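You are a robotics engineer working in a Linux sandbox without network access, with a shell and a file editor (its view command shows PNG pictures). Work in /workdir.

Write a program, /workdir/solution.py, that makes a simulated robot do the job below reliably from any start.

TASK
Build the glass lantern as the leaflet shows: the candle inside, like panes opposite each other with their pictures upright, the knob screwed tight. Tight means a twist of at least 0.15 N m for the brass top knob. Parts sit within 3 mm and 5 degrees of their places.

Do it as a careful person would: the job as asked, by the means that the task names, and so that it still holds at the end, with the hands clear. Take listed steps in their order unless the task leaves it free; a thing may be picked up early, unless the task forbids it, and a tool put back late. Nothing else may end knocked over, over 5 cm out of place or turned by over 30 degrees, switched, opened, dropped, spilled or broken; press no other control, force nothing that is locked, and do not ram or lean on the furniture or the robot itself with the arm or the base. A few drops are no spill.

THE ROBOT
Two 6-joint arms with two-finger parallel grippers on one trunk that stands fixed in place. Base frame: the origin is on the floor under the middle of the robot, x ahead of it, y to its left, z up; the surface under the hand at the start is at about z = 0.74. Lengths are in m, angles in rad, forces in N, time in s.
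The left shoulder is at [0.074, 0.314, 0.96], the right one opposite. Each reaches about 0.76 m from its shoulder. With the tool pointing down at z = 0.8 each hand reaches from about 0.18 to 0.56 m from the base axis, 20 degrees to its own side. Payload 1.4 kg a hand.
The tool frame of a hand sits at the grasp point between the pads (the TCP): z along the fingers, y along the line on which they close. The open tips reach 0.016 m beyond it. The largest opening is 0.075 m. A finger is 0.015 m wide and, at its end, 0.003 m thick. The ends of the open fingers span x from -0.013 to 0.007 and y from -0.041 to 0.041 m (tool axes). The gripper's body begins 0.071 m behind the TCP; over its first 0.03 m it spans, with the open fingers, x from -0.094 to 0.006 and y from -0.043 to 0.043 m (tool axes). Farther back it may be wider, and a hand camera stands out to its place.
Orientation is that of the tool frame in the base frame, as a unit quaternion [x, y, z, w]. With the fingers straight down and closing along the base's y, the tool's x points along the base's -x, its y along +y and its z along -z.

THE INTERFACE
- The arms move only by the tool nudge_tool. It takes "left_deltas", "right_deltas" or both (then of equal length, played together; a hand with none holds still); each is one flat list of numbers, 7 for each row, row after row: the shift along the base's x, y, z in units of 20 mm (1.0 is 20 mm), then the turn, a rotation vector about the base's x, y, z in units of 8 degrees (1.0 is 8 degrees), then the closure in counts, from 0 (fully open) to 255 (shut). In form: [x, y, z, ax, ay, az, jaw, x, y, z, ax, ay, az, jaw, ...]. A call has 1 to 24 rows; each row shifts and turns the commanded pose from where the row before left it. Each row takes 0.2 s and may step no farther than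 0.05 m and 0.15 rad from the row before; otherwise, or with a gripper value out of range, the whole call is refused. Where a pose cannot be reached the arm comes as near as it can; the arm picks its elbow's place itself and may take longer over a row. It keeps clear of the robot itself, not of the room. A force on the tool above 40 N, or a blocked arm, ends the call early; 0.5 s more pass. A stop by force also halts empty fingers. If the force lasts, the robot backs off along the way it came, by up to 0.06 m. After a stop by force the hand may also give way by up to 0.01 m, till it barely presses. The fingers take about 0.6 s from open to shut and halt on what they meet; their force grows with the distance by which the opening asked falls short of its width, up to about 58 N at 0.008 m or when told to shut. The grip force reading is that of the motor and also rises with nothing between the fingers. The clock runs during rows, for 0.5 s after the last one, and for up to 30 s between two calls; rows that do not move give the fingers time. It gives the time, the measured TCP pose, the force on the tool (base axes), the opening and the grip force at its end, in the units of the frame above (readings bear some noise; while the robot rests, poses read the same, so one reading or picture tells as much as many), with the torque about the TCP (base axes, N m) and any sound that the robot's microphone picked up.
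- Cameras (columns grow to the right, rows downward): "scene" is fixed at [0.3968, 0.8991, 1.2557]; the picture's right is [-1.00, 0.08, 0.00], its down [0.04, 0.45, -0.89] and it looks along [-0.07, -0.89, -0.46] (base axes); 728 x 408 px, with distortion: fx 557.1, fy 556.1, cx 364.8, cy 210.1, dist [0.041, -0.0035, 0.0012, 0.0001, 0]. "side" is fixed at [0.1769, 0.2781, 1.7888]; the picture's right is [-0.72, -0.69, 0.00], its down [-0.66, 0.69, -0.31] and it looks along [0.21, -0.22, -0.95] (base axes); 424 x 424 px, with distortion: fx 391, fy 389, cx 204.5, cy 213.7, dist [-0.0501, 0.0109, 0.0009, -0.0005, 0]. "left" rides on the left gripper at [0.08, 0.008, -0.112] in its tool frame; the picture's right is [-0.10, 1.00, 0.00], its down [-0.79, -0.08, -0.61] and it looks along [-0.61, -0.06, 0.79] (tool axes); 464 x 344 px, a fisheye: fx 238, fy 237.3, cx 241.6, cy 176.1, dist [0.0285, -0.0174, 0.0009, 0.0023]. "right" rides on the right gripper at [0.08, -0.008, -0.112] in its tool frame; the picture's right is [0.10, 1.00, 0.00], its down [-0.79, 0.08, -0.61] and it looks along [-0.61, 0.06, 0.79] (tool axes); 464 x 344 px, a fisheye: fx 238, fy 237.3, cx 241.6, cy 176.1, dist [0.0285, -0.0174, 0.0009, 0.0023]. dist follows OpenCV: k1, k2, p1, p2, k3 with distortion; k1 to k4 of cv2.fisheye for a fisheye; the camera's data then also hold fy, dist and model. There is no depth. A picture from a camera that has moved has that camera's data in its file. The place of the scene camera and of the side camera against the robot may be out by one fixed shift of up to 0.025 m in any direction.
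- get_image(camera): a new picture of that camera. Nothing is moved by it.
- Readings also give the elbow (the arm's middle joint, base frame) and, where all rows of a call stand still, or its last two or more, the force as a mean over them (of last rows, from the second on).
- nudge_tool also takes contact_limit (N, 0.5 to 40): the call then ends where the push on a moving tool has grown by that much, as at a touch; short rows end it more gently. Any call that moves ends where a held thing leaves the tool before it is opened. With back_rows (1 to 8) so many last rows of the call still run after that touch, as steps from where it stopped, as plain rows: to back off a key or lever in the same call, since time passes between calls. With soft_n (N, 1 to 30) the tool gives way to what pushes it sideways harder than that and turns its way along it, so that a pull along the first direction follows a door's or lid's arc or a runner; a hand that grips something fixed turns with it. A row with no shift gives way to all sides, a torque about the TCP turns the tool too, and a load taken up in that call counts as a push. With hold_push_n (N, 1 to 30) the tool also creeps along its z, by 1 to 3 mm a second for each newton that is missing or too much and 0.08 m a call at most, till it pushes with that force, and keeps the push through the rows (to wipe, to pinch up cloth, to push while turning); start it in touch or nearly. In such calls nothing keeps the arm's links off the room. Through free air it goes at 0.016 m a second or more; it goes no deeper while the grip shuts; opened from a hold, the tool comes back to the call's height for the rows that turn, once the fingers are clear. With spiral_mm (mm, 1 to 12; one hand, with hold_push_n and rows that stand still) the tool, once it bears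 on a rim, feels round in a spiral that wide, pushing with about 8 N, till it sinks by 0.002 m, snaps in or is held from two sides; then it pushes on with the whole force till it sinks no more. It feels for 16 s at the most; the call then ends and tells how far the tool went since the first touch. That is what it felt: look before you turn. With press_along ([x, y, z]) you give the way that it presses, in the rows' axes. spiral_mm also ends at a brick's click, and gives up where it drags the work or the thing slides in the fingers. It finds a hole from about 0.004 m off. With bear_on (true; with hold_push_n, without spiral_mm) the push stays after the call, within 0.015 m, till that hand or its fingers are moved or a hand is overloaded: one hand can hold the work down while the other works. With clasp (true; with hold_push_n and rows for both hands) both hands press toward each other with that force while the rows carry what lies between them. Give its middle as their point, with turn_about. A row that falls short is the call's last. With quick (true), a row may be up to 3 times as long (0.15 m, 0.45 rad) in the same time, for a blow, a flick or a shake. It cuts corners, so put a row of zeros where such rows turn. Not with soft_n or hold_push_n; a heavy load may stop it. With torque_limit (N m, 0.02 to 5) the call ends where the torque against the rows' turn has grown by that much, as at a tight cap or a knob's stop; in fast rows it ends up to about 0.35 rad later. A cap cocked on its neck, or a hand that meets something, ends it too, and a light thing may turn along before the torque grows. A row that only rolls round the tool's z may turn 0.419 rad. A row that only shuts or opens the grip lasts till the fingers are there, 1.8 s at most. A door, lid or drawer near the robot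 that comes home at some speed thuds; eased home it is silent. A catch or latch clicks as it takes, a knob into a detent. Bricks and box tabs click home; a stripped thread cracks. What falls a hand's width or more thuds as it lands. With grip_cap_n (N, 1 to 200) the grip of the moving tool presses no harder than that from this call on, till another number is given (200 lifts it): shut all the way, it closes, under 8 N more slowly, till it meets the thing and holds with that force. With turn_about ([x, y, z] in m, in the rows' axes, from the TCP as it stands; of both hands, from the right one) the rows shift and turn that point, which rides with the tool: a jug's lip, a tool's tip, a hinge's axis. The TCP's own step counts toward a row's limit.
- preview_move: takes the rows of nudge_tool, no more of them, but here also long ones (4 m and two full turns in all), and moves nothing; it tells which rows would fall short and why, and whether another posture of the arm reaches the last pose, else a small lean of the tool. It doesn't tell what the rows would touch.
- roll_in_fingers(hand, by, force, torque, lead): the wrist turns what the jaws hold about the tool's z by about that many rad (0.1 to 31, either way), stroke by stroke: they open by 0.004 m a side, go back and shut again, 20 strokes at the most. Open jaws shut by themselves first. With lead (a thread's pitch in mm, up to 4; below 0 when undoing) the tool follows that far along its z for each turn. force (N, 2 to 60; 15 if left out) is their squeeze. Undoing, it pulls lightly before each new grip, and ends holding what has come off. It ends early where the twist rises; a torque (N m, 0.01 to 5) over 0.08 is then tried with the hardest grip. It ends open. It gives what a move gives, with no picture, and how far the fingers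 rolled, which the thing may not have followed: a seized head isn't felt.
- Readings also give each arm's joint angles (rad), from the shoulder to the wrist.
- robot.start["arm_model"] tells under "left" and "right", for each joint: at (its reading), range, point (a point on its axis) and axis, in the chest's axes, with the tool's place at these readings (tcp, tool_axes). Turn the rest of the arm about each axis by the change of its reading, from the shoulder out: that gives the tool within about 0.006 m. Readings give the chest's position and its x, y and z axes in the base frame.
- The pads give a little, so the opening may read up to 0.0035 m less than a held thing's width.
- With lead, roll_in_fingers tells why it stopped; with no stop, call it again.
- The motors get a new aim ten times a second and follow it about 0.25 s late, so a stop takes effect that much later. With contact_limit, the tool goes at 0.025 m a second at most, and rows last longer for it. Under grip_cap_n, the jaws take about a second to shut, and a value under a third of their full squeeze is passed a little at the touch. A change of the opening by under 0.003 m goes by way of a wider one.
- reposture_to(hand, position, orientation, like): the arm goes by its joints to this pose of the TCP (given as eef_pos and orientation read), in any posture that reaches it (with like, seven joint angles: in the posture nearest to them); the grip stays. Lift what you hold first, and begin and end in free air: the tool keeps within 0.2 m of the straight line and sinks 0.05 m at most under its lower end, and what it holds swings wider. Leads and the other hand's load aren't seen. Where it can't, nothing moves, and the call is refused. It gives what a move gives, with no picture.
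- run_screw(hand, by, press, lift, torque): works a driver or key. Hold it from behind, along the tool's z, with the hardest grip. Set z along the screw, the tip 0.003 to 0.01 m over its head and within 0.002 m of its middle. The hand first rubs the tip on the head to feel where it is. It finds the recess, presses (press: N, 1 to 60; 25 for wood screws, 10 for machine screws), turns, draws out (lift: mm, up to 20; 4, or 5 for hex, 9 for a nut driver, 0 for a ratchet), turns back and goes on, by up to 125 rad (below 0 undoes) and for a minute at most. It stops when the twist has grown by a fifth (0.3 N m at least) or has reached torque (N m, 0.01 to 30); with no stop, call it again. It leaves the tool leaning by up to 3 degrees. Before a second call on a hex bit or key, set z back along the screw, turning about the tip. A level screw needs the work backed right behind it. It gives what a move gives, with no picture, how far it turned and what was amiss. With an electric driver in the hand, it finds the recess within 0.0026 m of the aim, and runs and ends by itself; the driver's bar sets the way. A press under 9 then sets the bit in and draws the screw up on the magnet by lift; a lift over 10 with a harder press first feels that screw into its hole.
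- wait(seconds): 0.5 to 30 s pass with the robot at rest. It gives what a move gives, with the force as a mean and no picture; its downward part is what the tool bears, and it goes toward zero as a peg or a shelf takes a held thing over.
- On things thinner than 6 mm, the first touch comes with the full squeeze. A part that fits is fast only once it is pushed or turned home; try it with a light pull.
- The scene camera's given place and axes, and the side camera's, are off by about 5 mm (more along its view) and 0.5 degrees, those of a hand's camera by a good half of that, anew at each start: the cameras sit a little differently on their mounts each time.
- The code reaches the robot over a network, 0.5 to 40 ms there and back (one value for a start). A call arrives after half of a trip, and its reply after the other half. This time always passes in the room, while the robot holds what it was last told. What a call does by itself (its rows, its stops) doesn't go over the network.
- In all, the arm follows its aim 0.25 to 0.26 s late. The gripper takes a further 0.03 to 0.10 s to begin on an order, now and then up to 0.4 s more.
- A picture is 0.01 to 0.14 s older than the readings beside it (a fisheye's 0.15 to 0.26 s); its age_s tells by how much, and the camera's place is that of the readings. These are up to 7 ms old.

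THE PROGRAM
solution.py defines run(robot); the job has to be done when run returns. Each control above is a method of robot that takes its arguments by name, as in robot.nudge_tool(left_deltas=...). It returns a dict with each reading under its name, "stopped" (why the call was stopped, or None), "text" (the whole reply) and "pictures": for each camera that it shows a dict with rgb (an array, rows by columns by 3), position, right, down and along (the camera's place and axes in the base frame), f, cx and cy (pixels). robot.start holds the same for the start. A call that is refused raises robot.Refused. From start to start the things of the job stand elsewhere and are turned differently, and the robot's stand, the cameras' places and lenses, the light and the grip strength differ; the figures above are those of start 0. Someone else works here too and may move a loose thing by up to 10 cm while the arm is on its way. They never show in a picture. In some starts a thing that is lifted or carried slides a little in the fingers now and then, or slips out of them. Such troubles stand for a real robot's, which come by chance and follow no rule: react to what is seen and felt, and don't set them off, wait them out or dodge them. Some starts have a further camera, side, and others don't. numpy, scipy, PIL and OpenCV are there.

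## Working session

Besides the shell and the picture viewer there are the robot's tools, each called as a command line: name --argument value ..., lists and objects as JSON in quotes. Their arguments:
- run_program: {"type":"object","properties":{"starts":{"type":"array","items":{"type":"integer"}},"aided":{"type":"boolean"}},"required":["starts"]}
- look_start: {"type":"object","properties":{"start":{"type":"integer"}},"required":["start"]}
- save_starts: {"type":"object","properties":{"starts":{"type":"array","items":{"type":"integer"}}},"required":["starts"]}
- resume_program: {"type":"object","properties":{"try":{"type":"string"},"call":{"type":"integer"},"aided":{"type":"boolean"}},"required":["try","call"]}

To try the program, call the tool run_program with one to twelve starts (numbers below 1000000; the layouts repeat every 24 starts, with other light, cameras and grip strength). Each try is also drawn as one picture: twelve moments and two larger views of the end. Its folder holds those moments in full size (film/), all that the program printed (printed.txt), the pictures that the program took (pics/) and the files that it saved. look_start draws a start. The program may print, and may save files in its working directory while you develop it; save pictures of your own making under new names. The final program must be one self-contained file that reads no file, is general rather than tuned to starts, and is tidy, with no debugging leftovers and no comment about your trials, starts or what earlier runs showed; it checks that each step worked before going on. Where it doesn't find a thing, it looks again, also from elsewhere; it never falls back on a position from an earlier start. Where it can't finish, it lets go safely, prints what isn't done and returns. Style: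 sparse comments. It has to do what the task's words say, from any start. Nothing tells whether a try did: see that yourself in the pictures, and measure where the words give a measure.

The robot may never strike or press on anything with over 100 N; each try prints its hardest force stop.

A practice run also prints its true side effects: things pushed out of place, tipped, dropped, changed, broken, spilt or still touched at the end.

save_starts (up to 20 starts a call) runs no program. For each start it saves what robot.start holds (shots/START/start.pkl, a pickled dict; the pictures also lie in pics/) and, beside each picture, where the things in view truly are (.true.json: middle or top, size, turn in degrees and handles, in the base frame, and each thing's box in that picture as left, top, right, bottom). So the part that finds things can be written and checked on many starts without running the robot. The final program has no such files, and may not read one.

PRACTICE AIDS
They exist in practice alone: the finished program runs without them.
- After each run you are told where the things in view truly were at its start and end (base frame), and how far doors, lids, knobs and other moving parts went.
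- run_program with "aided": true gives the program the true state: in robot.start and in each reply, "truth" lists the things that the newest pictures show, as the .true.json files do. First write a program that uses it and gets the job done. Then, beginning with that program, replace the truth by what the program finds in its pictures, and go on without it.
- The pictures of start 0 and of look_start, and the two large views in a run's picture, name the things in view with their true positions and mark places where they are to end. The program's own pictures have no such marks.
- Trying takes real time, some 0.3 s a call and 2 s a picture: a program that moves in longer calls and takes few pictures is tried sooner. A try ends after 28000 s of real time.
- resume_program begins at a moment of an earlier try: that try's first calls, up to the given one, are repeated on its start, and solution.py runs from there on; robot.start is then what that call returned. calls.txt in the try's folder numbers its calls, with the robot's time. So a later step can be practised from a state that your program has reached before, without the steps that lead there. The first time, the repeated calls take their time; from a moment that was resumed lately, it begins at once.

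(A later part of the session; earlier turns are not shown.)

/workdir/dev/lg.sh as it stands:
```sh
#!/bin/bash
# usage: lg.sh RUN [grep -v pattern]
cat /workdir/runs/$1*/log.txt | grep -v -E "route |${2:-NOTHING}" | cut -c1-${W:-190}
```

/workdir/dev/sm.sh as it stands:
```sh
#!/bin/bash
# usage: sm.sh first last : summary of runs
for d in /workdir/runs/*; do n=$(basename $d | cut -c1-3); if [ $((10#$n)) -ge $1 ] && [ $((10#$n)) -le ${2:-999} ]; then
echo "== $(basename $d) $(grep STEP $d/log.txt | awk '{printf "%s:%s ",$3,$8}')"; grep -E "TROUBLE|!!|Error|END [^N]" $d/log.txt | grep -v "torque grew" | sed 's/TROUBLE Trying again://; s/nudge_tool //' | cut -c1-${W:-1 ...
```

```bash
cd /workdir; export OMP_NUM_THREADS=1; grep -A8 -m1 Error runs/044_start104/log.txt | tail -7 | cut -c1-170; cat runs/044*/log.txt | grep "resight pane" | awk '{print $5,$6}' | sort -k2 | head -12 | tr '\n' ';'; echo; dev/sm.sh 44 | grep -v -E "axis|Error|start(104|105|111|115|116)"; S=$(grep "STEP 13" runs/044_start107/log.txt | cut -d' ' -f1); W=170 dev/lg.sh 044_start107 | awk -v s=$S '$1>=s' | head -60
```

```text
    source = normalize_axis_tuple(source, a.ndim, 'source')
    axis = tuple(normalize_axis_index(ax, ndim, argname) for ax in axis)
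    axis = tuple(normalize_axis_index(ax, ndim, argname) for ax in axis)
                 ~~~~~~~~~~~~~~~~~~~~^^^^^^^^^^^^^^^^^^^
numpy.exceptions.AxisError: source: axis 1 is out of bounds for array of dimension 1
m0.88 f0.40;m0.86 f0.51;m0.87 f0.53;m0.88 f0.54;m0.84 f0.55;m0.91 f0.55;m0.87 f0.58;m0.90 f0.58;m0.90 f0.58;m0.91 f0.58;m0.88 f0.60;m0.88 f0.60;
== 044_start107 0:53 1:86 2:109 3:145 4:201 5:241 6:272 7:310 8:356 9:399 10:442 11:485 12:524 13:566 
679  the knob would not go in.
778  the knob would not go in.
867  the knob would not go in.
880   !! stopped in row 9 (left hand): the held thing left the tool; the commanded pose is now the measured one | left joints allo
881   !! wait None | 
881  the knob slipped out of the fingers.
953  the knob cannot be found.
1024  the knob cannot be found.
1102  the knob cannot be found.
1183 END the knob and all steps after it, as the knob cannot be found
== 044_start110 0:51 1:86 2:110 3:140 4:174 5:209 6:246 7:282 8:324 9:369 10:417 11:466 12:505 13:541 14:686 
== 044_start113 0:54 1:100 2:129 3:157 4:186 5:217 6:255 7:292 8:333 9:381 10:430 11:475 12:523 13:556 14:701 
== 044_start114 0:50 1:82 2:107 3:149 4:177 5:217 6:254 7:299 8:347 9:394 10:441 11:491 12:530 13:565 14:756 
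570  the knob is not where it was.
== 044_start117 0:52 1:86 2:110 3:146 4:183 5:213 6:246 7:289 8:333 9:377 10:422 11:474 12:511 13:543 14:683 
== 044_start96 0:56 1:138 2:172 3:210 4:241 5:274 6:316 7:363 8:404 9:450 10:507 11:558 12:606 13:638 14:799 
73   !! stopped in row 8 (left hand): the held thing left the tool; the commanded pose is now the measured one | left joints allow
74   !! wait None | 
74  the cup slipped out of the fingers.
== 044_start99 0:51 1:88 2:127 3:164 4:193 5:227 6:264 7:298 8:338 9:389 10:435 11:478 12:520 13:549 14:718 
567   work - 76 - - - - | - 79 - - - - err[-0.3 0.1 0.7] t0/0
567   misfit cowl m0.78 n148 [0.4 -0.9 -0.9][0.3 -1.0 0.0] true [0.4 -0.8 0.0] t0
567 STEP 13 done; resume at call 566 clock 943 cpu 3
567  pick knob right cost 0.87 pitch 10 lean 0
572   resight knob True m0.84 f0.93 n37 err[0.3 0.2 0.0] t0/0 0.1s
574   resight knob True m0.90 f0.93 n38 err[-0.1 -2.5 -0.0] t0/0 0.1s
581   held knob m82 n27 g[-1.0 0.1 26.6][-0.0 10.0 -0.0] op26.7 err[0.4 -1.4 -0.2] t0/1
585   held knob m86 n27 g[-1.0 0.1 26.6][-0.0 10.0 -0.0] op26.7 err[-1.2 1.2 -1.4] t0/0
598   resight knob True m0.50 f0.82 n38 err[1.4 -1.6 -0.2] t0/94 0.1s
598   set down at [274.1 -30.0 740.0]
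598  pick knob left cost 0.68 pitch -0 lean 0
603   resight knob True m0.50 f0.77 n43 err[-2.4 1.7 -0.2] t0/94 0.1s
605   resight knob True m0.44 f0.75 n44 err[-2.7 2.4 -0.3] t0/94 0.1s
613   held knob m20 n30 g[-3.4 0.2 27.2][-0.0 0.2 -0.0] op27.4 err[-2.9 4.3 -0.1] t0/93
613  insert knob
616   work 85 71 - - - - 76 off[1.1 0.8 18.2][0.2 0.1 0.5] rel[-5.1 -0.2 1.0] t92 m24 n30 g[-3.4 0.2 27.2][-0.0 0.2 -0.0]
619   work 68 73 - - - - 77 off[-0.4 0.5 10.2][-0.4 -0.4 -0.6] rel[-4.0 -1.1 0.9] t92 m30 n30 g[-3.4 0.2 27.2][-0.0 0.2 -0.0]
620   work 68 72 - - - - 76 off[-0.4 0.5 10.2][-0.4 -0.4 -0.6] rel[-4.0 -1.1 1.0] t92 m26 n30 g[-3.4 0.2 27.2][-0.0 0.2 -0.0]
621     slide [-0.0 1.4 5.1][1.5 0.1 -0.1] aim z -5.0 F [0.3 0.  4.1]
623     slide [0.1 0.4 11.3][0.7 0.1 -0.1] aim z 7.1 F [-0.5  0.8 -0.9]
624   caught False
625     slide [-0.5 -0.3 14.8][0.6 0.1 0.0] aim z 12.0 F [-1.3  0.5 -2.5]
626   work 68 70 - - - - 81 off[-1.3 -0.2 14.5][0.6 -0.0 0.1] rel[-4.5 -0.5 1.2] t93 m36 n30 g[-2.7 -0.2 27.2][0.0 0.2 0.0]
628   work 68 73 - - - - 78 off[-0.8 -0.5 7.6][-0.4 -0.0 0.1] rel[-4.5 -1.3 0.3] t92 m31 n30 g[-2.7 -0.2 27.2][0.0 0.2 0.0]
629     slide [-0.9 0.7 4.4][0.8 0.4 0.1] aim z -5.0 F [0.2 0.4 4.8]
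631     slide [-0.6 0.5 8.6][0.3 0.1 0.2] aim z 6.4 F [-0.1  0.4 -1. ]
632   caught False
633     slide [-0.5 0.1 14.1][0.3 0.1 0.2] aim z 12.0 F [-0.7  0.3 -0.9]
634   work 98 71 - - - - 74 off[0.5 0.3 14.2][0.2 0.0 0.1] rel[-4.1 -1.1 0.9] t93 m30 n30 g[-2.7 -0.2 27.2][0.0 0.2 0.0]
637   work 67 72 - - - - 79 off[-0.3 -0.3 8.3][-0.2 0.1 -0.3] rel[-4.3 -1.5 0.1] t92 m25 n30 g[-2.7 -0.2 27.2][0.0 0.2 0.0]
638     slide [-0.8 0.9 3.5][0.4 0.2 0.0] aim z -5.0 F [ 0.1 -1.7  5.6]
640     slide [-1.2 0.7 7.6][0.2 0.1 0.1] aim z 5.5 F [-1.   1.2 -0.6]
641   caught False
642     slide [-1.1 -0.2 11.9][-0.1 0.1 0.1] aim z 12.0 F [-0.5  0.  -1.8]
643   work 68 73 - - - - 74 off[-1.5 1.1 12.7][-0.0 0.1 0.3] rel[-4.9 -0.4 0.5] t92 m34 n30 g[-2.7 -0.2 27.2][0.0 0.2 0.0]
646   work 83 73 - - - - 76 off[0.4 0.1 8.9][0.2 0.3 0.2] rel[-6.1 -0.7 0.6] t92 m29 n30 g[-2.7 -0.2 27.2][0.0 0.2 0.0]
647     slide [-0.5 0.6 4.1][1.3 0.4 -0.1] aim z -5.0 F [ 0.8 -0.4  5.2]
649     slide [-0.4 -0.5 7.8][0.6 0.4 -0.1] aim z 6.1 F [-1.3  1.6 -0.6]
650   caught False
651     slide [0.1 -0.2 13.0][0.2 0.2 -0.1] aim z 12.0 F [-1.4  1.4 -0.6]
652   work 81 70 - - - - 80 off[0.9 -0.5 12.7][0.2 0.3 -0.1] rel[-6.7 -0.7 0.5] t92 m29 n30 g[-2.7 -0.2 27.2][0.0 0.2 0.0]
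654   work 69 72 - - - - 79 off[-1.1 1.1 8.9][-0.3 -0.2 -0.5] rel[-4.5 -0.5 0.6] t92 m29 n30 g[-2.7 -0.2 27.2][0.0 0.2 0.0]
656   work 68 73 - - - - 80 off[-1.8 -0.1 9.0][0.0 -0.2 -0.1] rel[-4.5 -1.4 0.7] t92 m29 n30 g[-2.7 -0.2 27.2][0.0 0.2 0.0]
657     slide [-2.0 -0.1 4.8][1.2 0.0 0.3] aim z -5.0 F [ 0.8 -0.3  4.5]
659     slide [-1.9 -1.4 8.5][0.3 -0.0 0.2] aim z 6.7 F [-1.6  0.  -0.6]
660   caught False
661     slide [-1.8 -1.0 13.1][0.3 -0.0 0.2] aim z 12.0 F [-0.9  0.6 -1.6]
662   work 68 70 - - - - 75 off[-1.9 -0.7 13.2][0.4 -0.1 0.3] rel[-5.2 -1.1 1.0] t93 m32 n30 g[-2.7 -0.2 27.2][0.0 0.2 0.0]
664   work 77 72 - - - - 79 off[0.4 -1.2 7.7][-0.2 0.3 0.8] rel[-6.1 -0.8 0.5] t92 m28 n30 g[-2.7 -0.2 27.2][0.0 0.2 0.0]
666   work 79 71 - - - - 77 off[2.1 -0.4 7.4][-0.3 -0.6 -0.2] rel[-4.2 -1.5 1.2] t92 m27 n30 g[-2.7 -0.2 27.2][0.0 0.2 0.0]
667     slide [2.8 0.0 3.6][0.8 0.2 -0.1] aim z -5.0 F [-2.5  1.8  1.5]
669     slide [2.1 0.2 8.5][0.4 0.2 -0.1] aim z 5.6 F [-0.7  0.9 -0.7]
670   caught False
671     slide [2.2 -0.0 15.0][0.4 0.2 -0.1] aim z 12.0 F [-0.7  0.6 -0.9]
671  inserted [2.2 -0.0 15.0][0.4 0.2 -0.1] F [-0.7  0.6 -0.9]
674   held knob m19 n30 g[-2.7 -0.2 27.2][0.0 0.2 0.0] op27.4 err[-2.3 5.5 -0.4] t0/92
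679   resight knob True m0.44 f0.73 n43 err[-1.6 4.1 -0.2] t0/94 0.1s
679   set down at [274.1 -30.0 740.0]
679 TROUBLE Trying again: the knob would not go in.
679  pick knob left cost 0.67 pitch -0 lean 0
```

```bash
cd /workdir && wc -l src/*.py && cat src/f_find.py
```

```text
   199 src/a_geom.py
   180 src/b_shape.py
   215 src/c_view.py
   165 src/d_arm.py
    63 src/e_calib.py
   172 src/f_find.py
   279 src/g_bench.py
   219 src/h_hands.py
   279 src/i_fit.py
   232 src/j_job.py
  2003 total


# ---------------------------------------------------------------- finding things

class Thing:
    def __init__(self, name, shape, T=None):
        self.name, self.shape, self.pose = name, shape, T
        self.mark = self.seat = None
        self.play, self.lost, self.fallen, self.done = np.eye(4), False, False, False

    def lose(self, how):
        self.seat, self.play, self.lost, self.done = None, np.eye(4), True, False
        raise Trouble('the %s %s' % (self.name, how))

    @property
    def middle(self):
        return apply(self.pose, self.shape.middle)

    def distance(self, points):
        local = apply(inv(self.pose), np.atleast_2d(points))
        return np.min([solid.distance(local) for solid in self.shape.solids], 0)


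def grid(half, step):
    line = np.arange(-round(half / step), round(half / step) + 1) * step
    return np.array(list(itertools.product(line, line, [0])))


def blobs(views, colour, height, size, count, depth=(0.15, 0.75)):
    """The places on a level plane where the views show the most distinct patches of this colour and size."""
    xs, ys = np.arange(*depth, 0.005), np.arange(-0.72, 0.7, 0.005)
    cells = np.stack(np.meshgrid(xs, ys, [height], indexing='ij'), -1).reshape(len(xs), len(ys), 3)
    total, weight = np.zeros((2, len(xs), len(ys)))
    for view in views:
        seen = view.sees(cells.reshape(-1, 3)).reshape(total.shape) / (0.3 + norm(cells - view.eye, axis=2)) ** 4
        total += seen * view.sample(view.mask(colour), view.project(cells))
        weight += seen
    inner, outer = (cv2.GaussianBlur(total, (0, 0), s) / (cv2.GaussianBlur(weight, (0, 0), s) + 1) for s in (60 * size, 160 * size))
    contrast = inner - outer
    peaks = np.argwhere((contrast >= cv2.dilate(contrast, np.ones((5, 5)))) & (contrast > 0.04))
    return [cells[i, j] for i, j in sorted(peaks, key=lambda p: -contrast[tuple(p)])[:count]]


def filling(views, shape, T, shifts=np.zeros((1, 3)), others=()):
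    """How well the shape's colour fills it in all views; middling where none of them tells."""
    scores, shown = np.moveaxis([view.fill(shape, T, shifts, others) for view in views], 1, 0)
    return ((scores * shown).sum(0) + 0.04) / (shown.sum(0) + 0.1)


def showing(views, shape, T, count, others=(), least=0.5):
    """The views that show the shape best."""
    shown = [view.fill(shape, T, np.zeros((1, 3)), others)[1][0] for view in views]
    order = np.argsort([-part ** 2 / norm(view.eye - T[:3, 3]) for part, view in zip(shown, views)])
    return [views[i] for i in order[:count] if shown[i] > least]


def rest_spread(shape, T):
    """How closely a resting part's pose is known beforehand; panes lean in their slots."""
    if abs(T[2, 2]) > np.cos(0.08):
        return [0.004, 0.004, 2e-4, 0.03 if shape in PANES else 0.006, 0.006, 0.05]
    return [0.004, 0.004, 0.002, 0.03, 0.03, 0.05]


def search(views, shape, guesses, half, spread, others=()):
    """The best fit among some guesses, each of which may be off sideways by up to half; upright is likelier than lying."""
    found = []
    for T in guesses:
        for shifts in (grid(half, half / 4), grid(half / 4, half / 8)):
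            scores = filling(views, shape, T, shifts, others) - 0.01 * norm(shifts, axis=1) / half
            T = shift(*shifts[scores.argmax()]) @ T
        found.append((scores.max(), T))
    stances = collections.defaultdict(list)
    for _, T in sorted(found, key=lambda item: -item[0]):
        stances[np.searchsorted([0.08, 1, 2.5], lean(T))].append(T)
    starts = guesses[:1] + [T for kind in stances.values() for T in kind[:2]]
    fits = [Fit(views, shape, T, spread or rest_spread(shape, T), 8, others) for T in starts]
    for fit in fits:
        fit.fill = filling(views, shape, fit.pose, others=others)[0]
        fit.score = fit.match * max(fit.fill, 0) * (1 - 0.1 * min(1.6, lean(fit.pose)))
    return max(fits, key=lambda fit: fit.score)


def yaws(place, foot):
    return [pose(rz(a), [*place[:2], foot]) for a in np.arange(6) * np.pi / 12]


def tipped(shape, degrees):
    """The pose of a part tipped by so much, with its middle above the origin and its lowest point on the level."""
    T = pose(ry(rad(degrees))) @ shift(*-shape.middle)
    return shift(0, 0, -apply(T, shape.hull)[:, 2].min()) @ T


def settled(shape, T):
    """Where a round part comes to rest that is let go at a slant."""
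    level = pose(rz(np.arctan2(T[1, 2], T[0, 2])), [*apply(T, shape.middle)[:2], apply(T, shape.hull)[:, 2].min()])
    return level @ tipped(shape, 90 * round(2 * lean(T) / np.pi))


def end_for_end(shape):
    return pose(rx(np.pi), 2 * shape.middle)


def resting(shape, place, slabs, fallen=False):
    """The ways in which a part may rest at a place: on the table, on a slab, across its edge, on its side or upside down."""
    if shape in (PLINTH, ROOF):
        return yaws(place, TABLE + 0.012 * (shape is ROOF))
    height, foot = shape.bounds[1][2], shape.hull[shape.hull[:, 2] < 1e-4, 0].max()
    levels, found = {TABLE: 1}, []  # with the room that each leaves around the place
    for slab in sorted(slabs, key=lambda slab: slab.pose[2, 3]):
        local, half = apply(inv(slab.pose), place)[:2], slab.shape.solids[0].points.max(0)
        beyond, top, floor = abs(local) - half[:2], slab.pose[2, 3] + half[2], max(levels, key=levels.get)
        gap = norm(beyond.clip(0)) + min(beyond.max(), 0)
        if shape.folds > 4 and shape is not KNOB and -0.008 < gap < foot + 0.012:
            way = np.sign(local) * (beyond.clip(0) if gap > 0 else beyond == beyond.max())
            tilt = np.arcsin(np.clip((top - floor) / (foot + np.clip(gap - 0.15 * height, 0, foot)), 0, 0.7))
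            R = rz(heading(slab.pose) + np.arctan2(way[1], way[0])) @ ry(tilt)
            found.append(pose(R, [*(place - R[:, 2] * height / 2)[:2], floor + foot * np.sin(tilt)]))
        levels = {**{z: min(room, gap) for z, room in levels.items()}, top: foot - gap}
    for z, room in levels.items():
        level = shift(*place[:2], z)
        found += [level, level @ end_for_end(shape)][:1 + fallen] * int(shape.folds > 4 and room > foot - 0.012)
        if (shape in (KNOB, CANDLE, POST) or shape is CUP and fallen) and room > min(0, max(levels.values()) - 1e-6):
            found += [level @ S @ tipped(shape, 90) for S in turns(12 if shape is KNOB else 24)[:12]]
            found += [level @ S @ tipped(shape, 74) for S in turns(12) if shape is KNOB and fallen]  # on its head and its foot
    return found


def wick_up(views, T):
    """A fallen candle's pose, or the same end for end, whichever has the thin line of the wick at its top."""
    def wick_shows(U):
        wick, total = np.outer(np.linspace(0.0385, 0.0415, 4), Z), 0
        for view in views:
            seen = view.sees(apply(U, wick)) & CANDLE.unhidden(wick, apply(inv(U), view.eye))
            lines = [cv2.morphologyEx(view.rgb[..., 1], kind, np.ones((5, 5))) for kind in (cv2.MORPH_BLACKHAT, cv2.MORPH_TOPHAT)]
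            lines = cv2.dilate(np.maximum(*lines), np.ones((3, 3)))
            total += (view.sample(lines, view.project(apply(U, wick))[None])[0] - 12.0) @ seen
        return total

    return max((T, T @ end_for_end(CANDLE)), key=wick_shows)


def sight_slab(view, shape, place, half):
    """The plinth or the roof near a place, in a view whose pose is known only roughly."""
    return search([view], shape, resting(shape, place, ()), half, [0.02] * 3 + [0.1] * 3)


def find_part(views, thing, others, slabs, depth):
    """The best fit of a part anywhere on the table, or None."""
    shape, fits = thing.shape, []
    size = max(0.025, 2 * shape.bounds[1][0])
    places = blobs(views, shape.colour, TABLE + 0.02, size, 12, depth) * (shape not in PANES)
    for place in [p for p in places if all(other.distance(p) > 0.004 for other in others)][:4]:
        near = showing(views, shape, shift(*place[:2], TABLE + 0.006), 4, others)
        if near:
            spread = [0.004, 0.004, 0.002, 0.1, 0.1, 0.1] if shape is ROOF else None
            guesses = resting(shape, place, slabs, thing.fallen)
            fits.append(search(near, shape, guesses, 0.01 + 0.05 * np.ptp(shape.hull, axis=0).max(), spread, others))
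            if fits[-1].score > 0.45:
                break
    return max(fits, key=lambda fit: fit.score, default=None)


def find_board(views, board, stock, least):
    """The best fit of a board near its pose, or None; what stands in it goes along and hides much of it."""
    def refit(T, angles, half):
        others = [Thing(thing.name, thing.shape, T @ inv(board.pose) @ thing.pose) for thing in stock]
        return search(near, board.shape, [T @ pose(rz(a)) for a in rad(angles)], half, [0.01, 0.01, 0.002, 0.003, 0.003, 0.05], others)

    near = showing(views, board.shape, board.pose, 5, least=0.3)
    fits = [refit(shift(*offset) @ board.pose, (0, -6, 6), 0.04) for offset in grid(0.06, 0.06) if near]
    fits = [refit(fit.pose, (0,), 0.01) for fit in sorted(fits, key=lambda fit: -fit.score)[:3]]
    return max((fit for fit in fits if fit.score > least), key=lambda fit: fit.score, default=None)
```

```bash
cd /workdir && cat src/g_bench.py
```

```text
# ---------------------------------------------------------------- the bench

# Hand poses: the arm's inward swing, radius, height, and the hand's inward turn, outward tilt and roll (degrees).
SURVEY = [(-25, 0.28, 0.97, 0, -10, 0), (-15, 0.44, 0.96, 0, 20, 0), (0, 0.36, 0.96, 50, 0, 0), (15, 0.44, 0.96, 0, 20, 0),
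          (20, 0.26, 0.97, 0, -10, 0), (42, 0.46, 0.96, 0, 25, 0), (45, 0.4, 0.96, -60, 10, -20), (50, 0.36, 0.96, 40, -10, 20)]
PARKED = (-45, 0.2, 0.98, 0, 0, 0)
RACK_ROW = (-0.096, -0.032, 0.032, 0.096)


def spot(arm, swing, radius, height, turn, tilt, roll):
    a = -arm.side * rad(swing)
    R = rz(a - arm.side * rad(turn)) @ ry(-rad(tilt)) @ rx(arm.side * rad(roll)) @ DOWN
    return pose(R, [0.06 + radius * np.cos(a), 0.3 * arm.side + radius * np.sin(a), height])


def fixture(name, *bodies):
    shape = Shape(None, 1)
    shape.solids = [Solid(points) for points in bodies]
    return Thing(name, shape, np.eye(4))


class Hand:
    """Points that stand for a hand and what it holds, each with the room that it needs."""

    def __init__(self, jaw, shape=None, grip=None):
        fine = [FINGER_RIND[s] + s * jaw / 2 * Y for s in (-1, 1)] + ([apply(grip, shape.rind)] if shape else [])
        self.points = np.vstack(fine + [HAND_RIND])
        self.room = np.r_[np.zeros(sum(map(len, fine))), np.full(len(HAND_RIND), 0.005), np.full(4, 0.05)]


class Bench:
    """Both arms, what they know of the things on the table, and their ways among them."""

    def __init__(self, robot):
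        self.robot, self.random = robot, np.random.default_rng(0)
        self.left, self.right = self.arms = Arm(robot, 'left'), Arm(robot, 'right')
        self.left.other, self.right.other = self.right, self.left
        self.calibration, self.surveyed, self.placed = None, False, False
        self.things, self.boards = [], []
        self.fixtures = [fixture('trunk', corners((-0.3, -0.425, 0.79), (0.155, 0.425, 0.85)), corners((-0.2, -0.1, 0.8), (0.1, 0.1, 1.5)))]

    # ---- moving

    def limbs(self, arm, q):
        joints = apply(arm.frame, chain(arm.side, q + arm.errors[:6])[0])
        return np.array([joints[2] + t * (joints[3] - joints[2]) for t in (0.5, 0.75, 1)] + [joints[4]])

    def clearance(self, arm, q, hand, skip=None, alone=True):
        """The least gap, up to 3 cm, between the arm at these joint readings and anything else; alone, the other arm is parked."""
        points = np.vstack([apply(arm.tool(q), hand.points), self.limbs(arm, q)])
        joints, _, tool = chain(arm.side, q)
        own = norm(np.linspace(joints[1], joints[2], 12) - apply(tool, CAMERA.centre), axis=1).min() - 0.066
        least = min(0.03, own, (points[:, 2] - hand.room).min() - TABLE)
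        low, high = points[:-4].min(0) - 0.04, points[:-4].max(0) + 0.04
        for thing in self.things + self.boards + self.fixtures:
            box = apply(thing.pose, thing.shape.hull)
            if thing not in (skip, arm.held) and (box.min(0) < high).all() and (box.max(0) > low).all():
                least = min(least, (thing.distance(points) - hand.room).min())
        other = arm.other
        if not alone and norm(other.tool()[:3, 3] - (low + high) / 2) < 0.5:
            bulk = np.vstack([self.limbs(other, other.q), apply(other.tool(), np.array([[-0.05, 0, -0.11], [0.06, 0, -0.12], [0, 0, -0.03]]))])
            least = min(least, (norm(points[:, None] - bulk, axis=2).min(1) - hand.room).min() - 0.07)
        return least

    @staticmethod
    def steps(arm, a, b, stride):
        A, M, B = (chain(arm.side, q)[2] for q in (a, (a + b) / 2, b))
        length = norm((A - M)[:3, 3]) + norm((B - M)[:3, 3])
        count = int(max(length / stride, norm(b - a) / (3 * stride))) + 1
        return [a + (b - a) * (k + 1) / count for k in range(count)]

    def route(self, arm, goal):
        """Joint readings to pass through so that nothing is touched."""
        hand = Hand(max(arm.opening, arm.jaw), arm.held and arm.held.shape, arm.grip)
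        ends = [(q, self.clearance(arm, q, hand, alone=False) - 0.002) for q in (arm.q, goal)]

        def clear(q):
            return self.clearance(arm, q, hand, alone=False) > min([0.02] + [gap + 0.04 * max(0, norm(q - end) - 0.04) for end, gap in ends])

        def free(a, b):
            steps = self.steps(arm, a, b, 0.012)
            return all(clear(steps[k]) for k in self.random.permutation(len(steps)))

        if free(arm.q, goal):
            return [goal]
        trees = [[arm.q]], [[goal]]
        for k in range(600):
            own, other = trees[k % 2], trees[1 - k % 2]
            centre = arm.q + (goal - arm.q) * self.random.uniform() if k % 3 else own[0][0]
            q = np.clip(centre + self.random.normal(0, 0.12 + k / 1200, 6) - [0, 0.08, 0.08, -0.1, 0, 0], LOWEST + [0.05, 0.05, 0.25, 0.05, 0.05, 0.05], HIGHEST - 0.05)
            nearest = min(own, key=lambda way: norm(way[-1] - q))
            if clear(q) and free(nearest[-1], q):
                own.append(nearest + [q])
                for way in sorted(other, key=lambda way: norm(way[-1] - q))[:2]:
                    if free(q, way[-1]):
                        way = (own[-1] + way[::-1])[::-1 if k % 2 else 1]
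                        for i in range(len(way) - 2, 0, -1):
                            way = way[:i] + way[i + 1:] if free(way[i - 1], way[i + 1]) else way
                        return way[1:]
        raise Trouble('no free way for the %s arm' % arm.name)

    def travel(self, arm, T, alone=True):
        goal = arm.solve(T)
        if leeway(goal) < -0.03:
            raise Trouble('out of reach for the %s arm' % arm.name)
        if alone and not arm.other.parked:
            self.park(arm.other)
        arm.parked, way = False, [arm.q] + self.route(arm, goal)
        path = []
        for a, b in zip(way, way[1:]):
            path += self.steps(arm, a, b, 0.02 if arm.held else 0.035) + [b]
        if not arm.follow(path):
            raise Trouble('the %s arm was stopped on its way' % arm.name)
        if norm(arm.q - goal) > 0.025:  # it may still be on its way
            arm.send([arm.aim] * 4)

    def park(self, arm):
        self.travel(arm, spot(arm, *PARKED), alone=False)
        arm.parked = True

    # ---- looking

    def others(self, thing):
        return [other for other in self.things + self.boards[:1] if other is not thing and norm(other.middle - thing.middle) < 0.3]

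    def slabs(self):
        """The flat things on which a part may lie."""
        return self.boards + [thing for thing in (self.plinth, self.roof) if thing.seat is None]

    def viewpoints(self, arm, things, distances, rises, worth=lambda way: 1):
        """Hand poses from which the things show well, the best first; worth rates the direction towards the camera."""
        centre, found = np.mean([thing.middle for thing in things], 0), []
        homeward = np.arctan2(0.3 * arm.side - centre[1], 0.06 - centre[0])
        marks = [(apply(thing.pose, thing.shape.rind[::len(thing.shape.rind) // 25]), self.others(thing)) for thing in things]
        for swing, rise, distance in itertools.product(rad(np.arange(-90, 91, 18)), rad(rises), distances):
            way = rz(homeward + swing) @ ry(-rise) @ X
            eye, shown = centre + distance * way, None
            for roll in rad([0, -45, 45, -90, 90]):
                R = rot(roll * way) @ rz(homeward + swing + np.pi) @ ry(rise - rad(73)) @ DOWN
                T = pose(R, eye - R @ arm.mount[:3, 3])
                q = arm.solve(T)
                if leeway(q) > 0.05:
                    shown = shown or [~hidden(points, eye, others) for points, others in marks]
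                    view = arm.foresee(q)
                    seen = [(view.sees(points) & free).mean() for (points, _), free in zip(marks, shown)]
                    found.append(((min(seen) + np.mean(seen)) * worth(way) / np.sqrt(distance) - abs(roll) / 30, T))
        hand = Hand(FULL_OPENING, arm.held and arm.held.shape, arm.grip)
        return (T for _, T in sorted(found, key=lambda item: -item[0]) if self.clearance(arm, arm.solve(T), hand) > 0.02)

    def look_at(self, arm, things, distance, count):
        """Pictures of the things from different sides."""
        views, tried, arm.jaw = [], [], arm.jaw if arm.held else FULL_OPENING
        worth = (lambda way: abs(way @ things[0].pose[:3, 1])) if things[0].name == 'pane' else (lambda way: 1 + way[2] / 2)
        for T in self.viewpoints(arm, things, (distance, 1.2 * distance), (40, 55, 70), worth):
            if all(norm((T @ arm.mount)[:3, 3] - eye) > 0.3 * distance for eye in tried):
                tried.append((T @ arm.mount)[:3, 3])
                with contextlib.suppress(Trouble):
                    self.travel(arm, T)
                    views.append(arm.look())
                if len(views) == count or len(tried) > count + 3:
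                    break
        return views

    def nearest_arm(self, thing):
        return min((arm for arm in self.arms if not arm.held), key=lambda arm: norm(arm.middle - thing.middle))

    def resight(self, thing, views, half=0.008):
        """Refits a loose thing near its known place; tells whether it is there."""
        shape, others = thing.shape, self.others(thing)
        starts = [levelled(thing.pose) if lean(thing.pose) < 0.08 and shape not in PANES else thing.pose]
        starts += resting(shape, thing.middle, self.slabs(), thing.fallen) if shape.folds > 4 and len(views) > 1 else []
        fit = search(views, shape, starts, half, None, others) if views else None
        if not fit or fit.match * fit.fill < 0.25:
            return False
        found = wick_up(views, fit.pose) if shape is CANDLE and (thing.fallen or lean(fit.pose) > 1) and len(views) > 1 else fit.pose
        thing.pose, thing.lost = aligned(found, thing.pose, shape.folds), False
        return True

    def inspect(self, thing):
        return self.resight(thing, self.look_at(self.nearest_arm(thing), [thing], 0.13 + 0.5 * norm(np.ptp(thing.shape.hull, axis=0)), 2))

    def sweep(self, arm):
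        """Pictures of the arm's side of the table, from new places each time."""
        jitter, views, arm.jaw, arm.swept = arm.swept, [], FULL_OPENING, True
        for place in SURVEY:
            T = spot(arm, *place + jitter * self.random.uniform(-1, 1, 6) * [8, 0.02, 0, 10, 0, 0])
            if self.clearance(arm, arm.solve(T), Hand(FULL_OPENING)) > 0.02 and leeway(arm.solve(T)) > -0.03:
                with contextlib.suppress(Trouble):
                    self.travel(arm, T)
                    views.append(arm.look())
        return views

    def locate(self, thing, views):
        """Searches the views for a thing that may lie anywhere; tells whether something like it shows."""
        others = [other for other in self.things if other is not thing and not other.lost]
        fit = find_part(views, thing, others, self.slabs(), self.depth)
        if fit and fit.score > 0.15:
            thing.pose = fit.pose
        return bool(fit and fit.score > 0.15)

    def refit_boards(self, views, least):
        """Follows the boards, and with the rack what stands in it; tells whether both show."""
        fits = []
        for board in self.boards:
            stock = [thing for thing in self.posts + self.panes if lean(thing.pose) < 0.2 and board.distance(thing.pose[:3, 3]) < 0.002]
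            fits.append(find_board(views, board, stock, least))
            moved = fits[-1].pose @ inv(board.pose) if fits[-1] else np.eye(4)
            for thing in stock + [board]:
                thing.pose = moved @ thing.pose
        return len(fits) == 2 and all(fits)

    def find(self, thing):
        """Looks for a lost thing: near its last place first, then all over the table."""
        nearest = self.nearest_arm(thing)
        for arm in [None] + [arm for arm in (nearest, nearest.other) if not arm.held] * 2:
            views = self.sweep(arm) if arm else self.look_at(nearest, [thing], 0.27, 3)
            if arm or thing.name in ('post', 'pane'):
                self.refit_boards(views, 0.4)
            was = thing.pose
            if self.resight(thing, showing(views, thing.shape, thing.pose, 3, self.others(thing), 0.3)) and self.inspect(thing):
                return
            if self.locate(thing, views) and self.inspect(thing):
                return
            thing.pose = was
        thing.lose('cannot be found')

    def calibrate(self, views):
        """Finds the plinth and the roof, and from their sightings the errors of both arms."""
        self.calibration, self.plinth, self.roof, sightings = Calibration(self.arms), Thing('plinth', PLINTH), Thing('roof', ROOF), []
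        for arm in self.arms:
            own = [view for view in views if view.arm is arm]
            arm.find_fingers(own)
            arm.tint = table_tint(own)
            for place in blobs(own, 'dark', TABLE + 0.024, 0.14, 3):
                for view in showing(own, PLINTH, shift(*place[:2], TABLE), 5, least=0.7):
                    fits = [(sight_slab(view, thing.shape, place, 0.04), thing) for thing in (self.plinth, self.roof)]
                    fit, thing = max(fits, key=lambda item: item[0].match)
                    if fit.match > 0.65 and fit.count > 200:
                        sightings.append((view, thing, fit))
        for view, thing, fit in sorted(sightings, key=lambda item: (item[1] is self.roof, -item[2].match)):
            near = [other for other in (self.plinth, self.roof) if other.pose is not None and norm((fit.pose - other.pose)[:3, 3]) < 0.1]
            if near == [thing] and fit.match > 0.78 or not near and thing.pose is None:
                self.calibration.add(view, thing, fit)
        for view in views:
            view.place()
        if self.plinth.pose is None or self.roof.pose is None:
            raise Trouble('the plinth or the roof does not show')

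    def survey(self):
        """Looks over the table with both hands and finds all parts."""
        views = self.sweep(self.left) + self.sweep(self.right)
        self.calibrate(views)
        right, rack = (shift(*place[:2], TABLE) for place in sorted(blobs(views, 'board', TABLE + 0.015, 0.25, 2), key=lambda place: place[1]))
        self.boards = [Thing('rack', RACK, rack), Thing('board', BOARD, right)]
        self.posts = [Thing('post', POST, rack @ shift(x, -0.08, 0.018)) for x in RACK_ROW]
        self.panes = [Thing('pane', PANES[0], rack @ pose(ry(0.05) @ rz(np.pi / 2), [x, 0.04, 0.006])) for x in RACK_ROW]
        self.things = [self.plinth, self.roof] + self.posts + self.panes
        if not self.refit_boards(views, 0.15):
            raise Trouble('the boards do not show')
        oranges = []
        for pane in self.panes:
            near = showing(views, pane.shape, pane.pose, 3, self.others(pane), 0.2)
            oranges.append(np.subtract(*[filling(near, shape, pane.pose, others=self.others(pane))[0] for shape in PANES]))
        for k in np.argsort(oranges)[:2]:
            self.panes[k].shape = PANES[1]
        x, y = self.boards[0].pose[:2, 3] - [0, 0.3]
        self.depth = x - 0.21, x + 0.24
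        wedge = [(x + dx, y + dy, z) for dx, z in ((0.19, TABLE), (0.39, TABLE), (0.39, 1.01)) for dy in (-0.25, 0.25)]
        self.fixtures[1:] = [fixture('leaflet', wedge)]
        small = [Thing(*kind, shift(x, y, TABLE)) for kind in (('cup', CUP), ('candle', CANDLE), ('cowl', COWL), ('knob', KNOB))]
        self.cup, self.candle, self.cowl, self.knob = small
        for thing in small:
            thing.lost = not self.locate(thing, views)
            self.things.append(thing)
        for thing in sorted(small, key=lambda thing: thing.middle[1]):
            thing.lost = thing.lost or not self.inspect(thing)
        self.surveyed = True
```

```bash
cd /workdir && cat src/b_shape.py
```

```text
# ---------------------------------------------------------------- shapes

class Shape:
    """Edges, skin and convex bodies of a part, with z along its upright axis."""

    def __init__(self, colour, folds):
        self.colour, self.folds = colour, folds
        self.edges, self.skin = np.zeros((0, 13)), np.zeros((0, 6))
        self.solids, self.cones, self.wells = [], [], []

    def line(self, a, b, face, other=None, step=0.004, sharp=True):
        """An edge between two faces; one that is not sharp shows only as an outline."""
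        a, b = np.array(a, float), np.array(b, float)
        count = max(2, round(norm(b - a) / step))
        trim = min(0.0015 / norm(b - a), 0.25)
        rest = np.r_[unit(b - a), face, face if other is None else other, sharp]
        self.edges = np.vstack([self.edges] + [np.r_[a + t * (b - a), rest] for t in np.linspace(trim, 1 - trim, count)])

    def box(self, lo, hi, step=0.004, drawn=True):
        lo, hi = np.array(lo, float), np.array(hi, float)
        self.solids.append(Solid(corners(lo, hi)))
        axes = np.eye(3)
        for i, j, k in ((0, 1, 2), (1, 2, 0), (2, 0, 1)):
            across = [np.linspace(lo[n], hi[n], 2 * max(2, int((hi[n] - lo[n]) / 0.008)) + 1)[1::2] for n in (j, k)]
            for side, level in ((-1, lo[i]), (1, hi[i])):
                points = [np.r_[level * axes[i] + u * axes[j] + v * axes[k], side * axes[i]] for u, v in itertools.product(*across)]
                self.skin = np.vstack([self.skin, points])
            for a, b in itertools.product((-1, 1), repeat=2) if drawn else ():
                p = (hi if a > 0 else lo) * axes[j] + (hi if b > 0 else lo) * axes[k]
                self.line(p + lo * axes[i], p + hi * axes[i], a * axes[j], b * axes[k], step)

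    def opening(self, x, y, z, a, b):
        rim = [(x - a, y - b, z), (x + a, y - b, z), (x + a, y + b, z), (x - a, y + b, z)]
        for i in range(4):
            self.line(rim[i - 1], rim[i], Z, step=0.003)

    def ring(self, r, z, below=(0, 1), above=(0, 1), sharp=True):
        count = int(np.clip(2 * np.pi * r / 0.003, 12, 48))
        rows = [np.r_[R @ [r, 0, z], R @ Y, R @ [below[0], 0, below[1]], R @ [above[0], 0, above[1]], sharp]
                for R in map(rz, np.arange(count) * 2 * np.pi / count)]
        self.edges = np.vstack([self.edges, rows])

    def well(self, r, floor, top):
        self.ring(r, top)
        self.wells.append((top, np.array([np.r_[S[:3, :3] @ [r, 0, floor], S[:3, 1], 0, 0, 0] for S in turns(48)])))

    def lathe(self, profile, sharp):
        """A convex turned body from (radius, height) pairs; sharp lists the pairs that are creases."""
        profile = np.array(profile, float)
        along = unit(np.diff(profile, axis=0))
        faces = np.vstack([[0, -1], along[:, ::-1] * [1, -1], [0, 1]])
        spokes = [rz(a) for a in np.arange(16) * np.pi / 8]
        self.solids.append(Solid([R @ [r, 0, z] for r, z in profile for R in spokes]))
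        for i, (r, z) in enumerate(profile):
            self.ring(r, z, faces[i], faces[i + 1], i in sharp)
        self.cones += [(a, b, n) for a, b, n in zip(profile, profile[1:], faces[1:]) if norm(b - a) > 0.004]
        closed = np.vstack([[0, profile[0, 1]], profile, [0, profile[-1, 1]]])
        for a, b, n in zip(closed, closed[1:], faces):
            count = max(1, round(norm(b - a) / 0.007))
            for r, z in a + np.outer(np.arange(count) + 0.5, b - a) / count:
                self.skin = np.vstack([self.skin] + [np.r_[R @ [r, 0, z], R @ [n[0], 0, n[1]]] for R in spokes])

    def unhidden(self, points, eye):
        return ~np.any([solid.hides(points, eye, -3e-4) for solid in self.solids] + [np.zeros(len(points))], axis=0)

    def contour(self, eye):
        """Points and directions of the edges that show from the eye, and the way out of the shape at its outline."""
        sight = unit(eye - self.edges[:, :3])
        facing = np.c_[(sight * self.edges[:, 6:9]).sum(1), (sight * self.edges[:, 9:12]).sum(1)]
        outline = facing.min(1) < 0.03
        rows = np.c_[self.edges[:, :6], (self.edges[:, 6:9] + self.edges[:, 9:12]) * outline[:, None]]
        rows = [rows[(facing.max(1) > 0.03) & ((self.edges[:, 12] > 0) | outline)]]
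        for a, b, n in self.cones:
            cosine = (n[0] * a[0] - n[1] * (eye[2] - a[1])) / (n[0] * np.hypot(*eye[:2]) + 1e-12)
            for side in (-1, 1) if abs(cosine) < 0.97 else ():
                R = rz(np.arctan2(eye[1], eye[0]) + side * np.arccos(cosine))
                start, span = R @ [a[0], 0, a[1]], R @ [b[0] - a[0], 0, b[1] - a[1]]
                count = round(norm(span) / 0.0025)
                rows += [np.r_[start + span * (k + 0.5) / count, unit(span), R @ [n[0], 0, n[1]]] for k in range(count)]
        rows = np.vstack(rows)
        rows = [rows[self.unhidden(rows[:, :3], eye)]]
        for top, floor in self.wells if eye[2] > 0.05 else ():
            passing = floor[:, :2] + (eye[:2] - floor[:, :2]) * (top - floor[0, 2]) / (eye[2] - floor[0, 2])
            rows.append(floor[norm(passing, axis=1) < floor[0, 0] - 0.001])
        points, directions, faces = np.hsplit(np.vstack(rows), 3)
        out = unit(np.cross(directions, eye - points))
        out *= np.sign((out * faces).sum(1))[:, None]
        return points, directions, out * self.unhidden(2 * (points + 0.002 * out) - eye, eye)[:, None]

    def surface(self, eye, upward):
        """Points that show the part's own colour; the flanks of wax take that of their surroundings."""
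        facing = (unit(eye - self.skin[:, :3]) * self.skin[:, 3:]).sum(1)
        points = self.skin[(facing > 0.45) & (self.skin[:, 3:] @ upward > 0.5) if self.colour == 'wax' else facing > 0.3, :3]
        points = points[::len(points) // 250 + 1]
        return points[self.unhidden(points, eye)]

    def hull(self):
        return np.vstack([solid.points for solid in self.solids])

    def rind(self):
        return np.vstack([solid.rind(0.008) for solid in self.solids])

    def bounds(self):
        return self.hull.min(0), self.hull.max(0)

    @property
    def middle(self):
        return np.mean(self.bounds, 0)


def plinth_shape():
    shape = Shape('dark', 4)
    shape.box((-0.07, -0.07, 0.0016), (0.07, 0.07, 0.026))
    shape.well(0.0268, 0.014, 0.026)
    for x, y in itertools.product((-0.05, 0.05), repeat=2):
        shape.opening(x, y, 0.026, 0.0068, 0.0068)
    return shape


def roof_shape():
    shape = Shape('dark', 4)
    shape.box((-0.067, -0.067, 0.0009), (0.067, 0.067, 0.012))
    shape.box((-0.0199, -0.0199, 0.012), (0.0199, 0.0199, 0.032), step=0.003)
    shape.box((-0.003, -0.003, 0.032), (0.003, 0.003, 0.058), drawn=False)
    for x, y in itertools.product((-0.05, 0.05), repeat=2):
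        shape.opening(x, y, 0.012, 0.0068, 0.0068)
    for side in (-0.0312, 0.0312):
        shape.opening(side, 0, 0.012, 0.0032, 0.0146)
        shape.opening(0, side, 0.012, 0.0146, 0.0032)
    return shape


def post_shape():
    shape = Shape('wood', 4)
    half, groove, tenon = 0.0089, 0.0023, 0.0057
    shape.box((-half, -half, 0), (half, half, 0.12), drawn=False)
    for R in map(rz, np.arange(4) * np.pi / 2):
        shape.line(R @ [half, half, 0], R @ [half, half, 0.12], R @ X, R @ Y, step=0.006)
        for side in (-1, 1):
            shape.line(R @ [half, side * groove, 0], R @ [half, side * groove, 0.12], R @ X, step=0.006)
            for z, end in ((0, -Z), (0.12, Z)):
                shape.line(R @ [half, side * groove, z], R @ [half, side * half, z], R @ X, end, step=0.002)
        for z, end in ((-0.0107, -Z), (0.1307, Z)):
            shape.line(R @ [tenon, -0.005, z], R @ [tenon, 0.005, z], R @ X, end, step=0.002, sharp=False)
    shape.box((-tenon, -tenon, -0.0107), (tenon, tenon, 0.1307), drawn=False)
    return shape


def slab_shape(colour, x, y, foot, top, step):
    shape = Shape(colour, 2)
    shape.box((-x, -y, foot), (x, y, top), step)
    return shape


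def round_shape(colour, *pieces):
    shape = Shape(colour, 24)
    for profile, sharp in pieces:
        shape.lathe(profile, sharp)
    return shape


PLINTH, ROOF, POST = plinth_shape(), roof_shape(), post_shape()
RACK, BOARD = (slab_shape('board', 0.135, 0.12, 0.001, top, 0.006) for top in (0.018, 0.012))
PANES = [slab_shape(colour, 0.044, 0.0015, 0, 0.118, 0.004) for colour in ('orange', 'green')]
for glass in PANES:  # their rims are grey
    glass.skin = glass.skin[glass.skin[:, 4] != 0]
CANDLE = round_shape('wax', ([(0.0202, 0), (0.0202, 0.0365)], [0, 1]))
KNOB = round_shape('brass', ([(0.0098, 0), (0.0098, 0.0145)], [0]), ([(0.014, 0.0145), (0.014, 0.024), (0.011, 0.0275)], [0]))
COWL = round_shape('copper', ([(0.0279, 0), (0.0279, 0.0098), (0.008, 0.016)], [0, 1]))
COWL.ring(0.0035, 0.016)
for underside, bore in ((KNOB, 0.003), (COWL, 0.0034), (COWL, 0.0036)):
    underside.ring(bore, 0, (0, -1), (0, -1))
CUP = round_shape('brass', ([(0.026, 0), (0.026, 0.024)], [1]))
CUP.edges = CUP.edges[CUP.edges[:, 2] > 0]  # the mirroring wall hides its foot
CUP.well(0.0228, 0.0035, 0.024)
```

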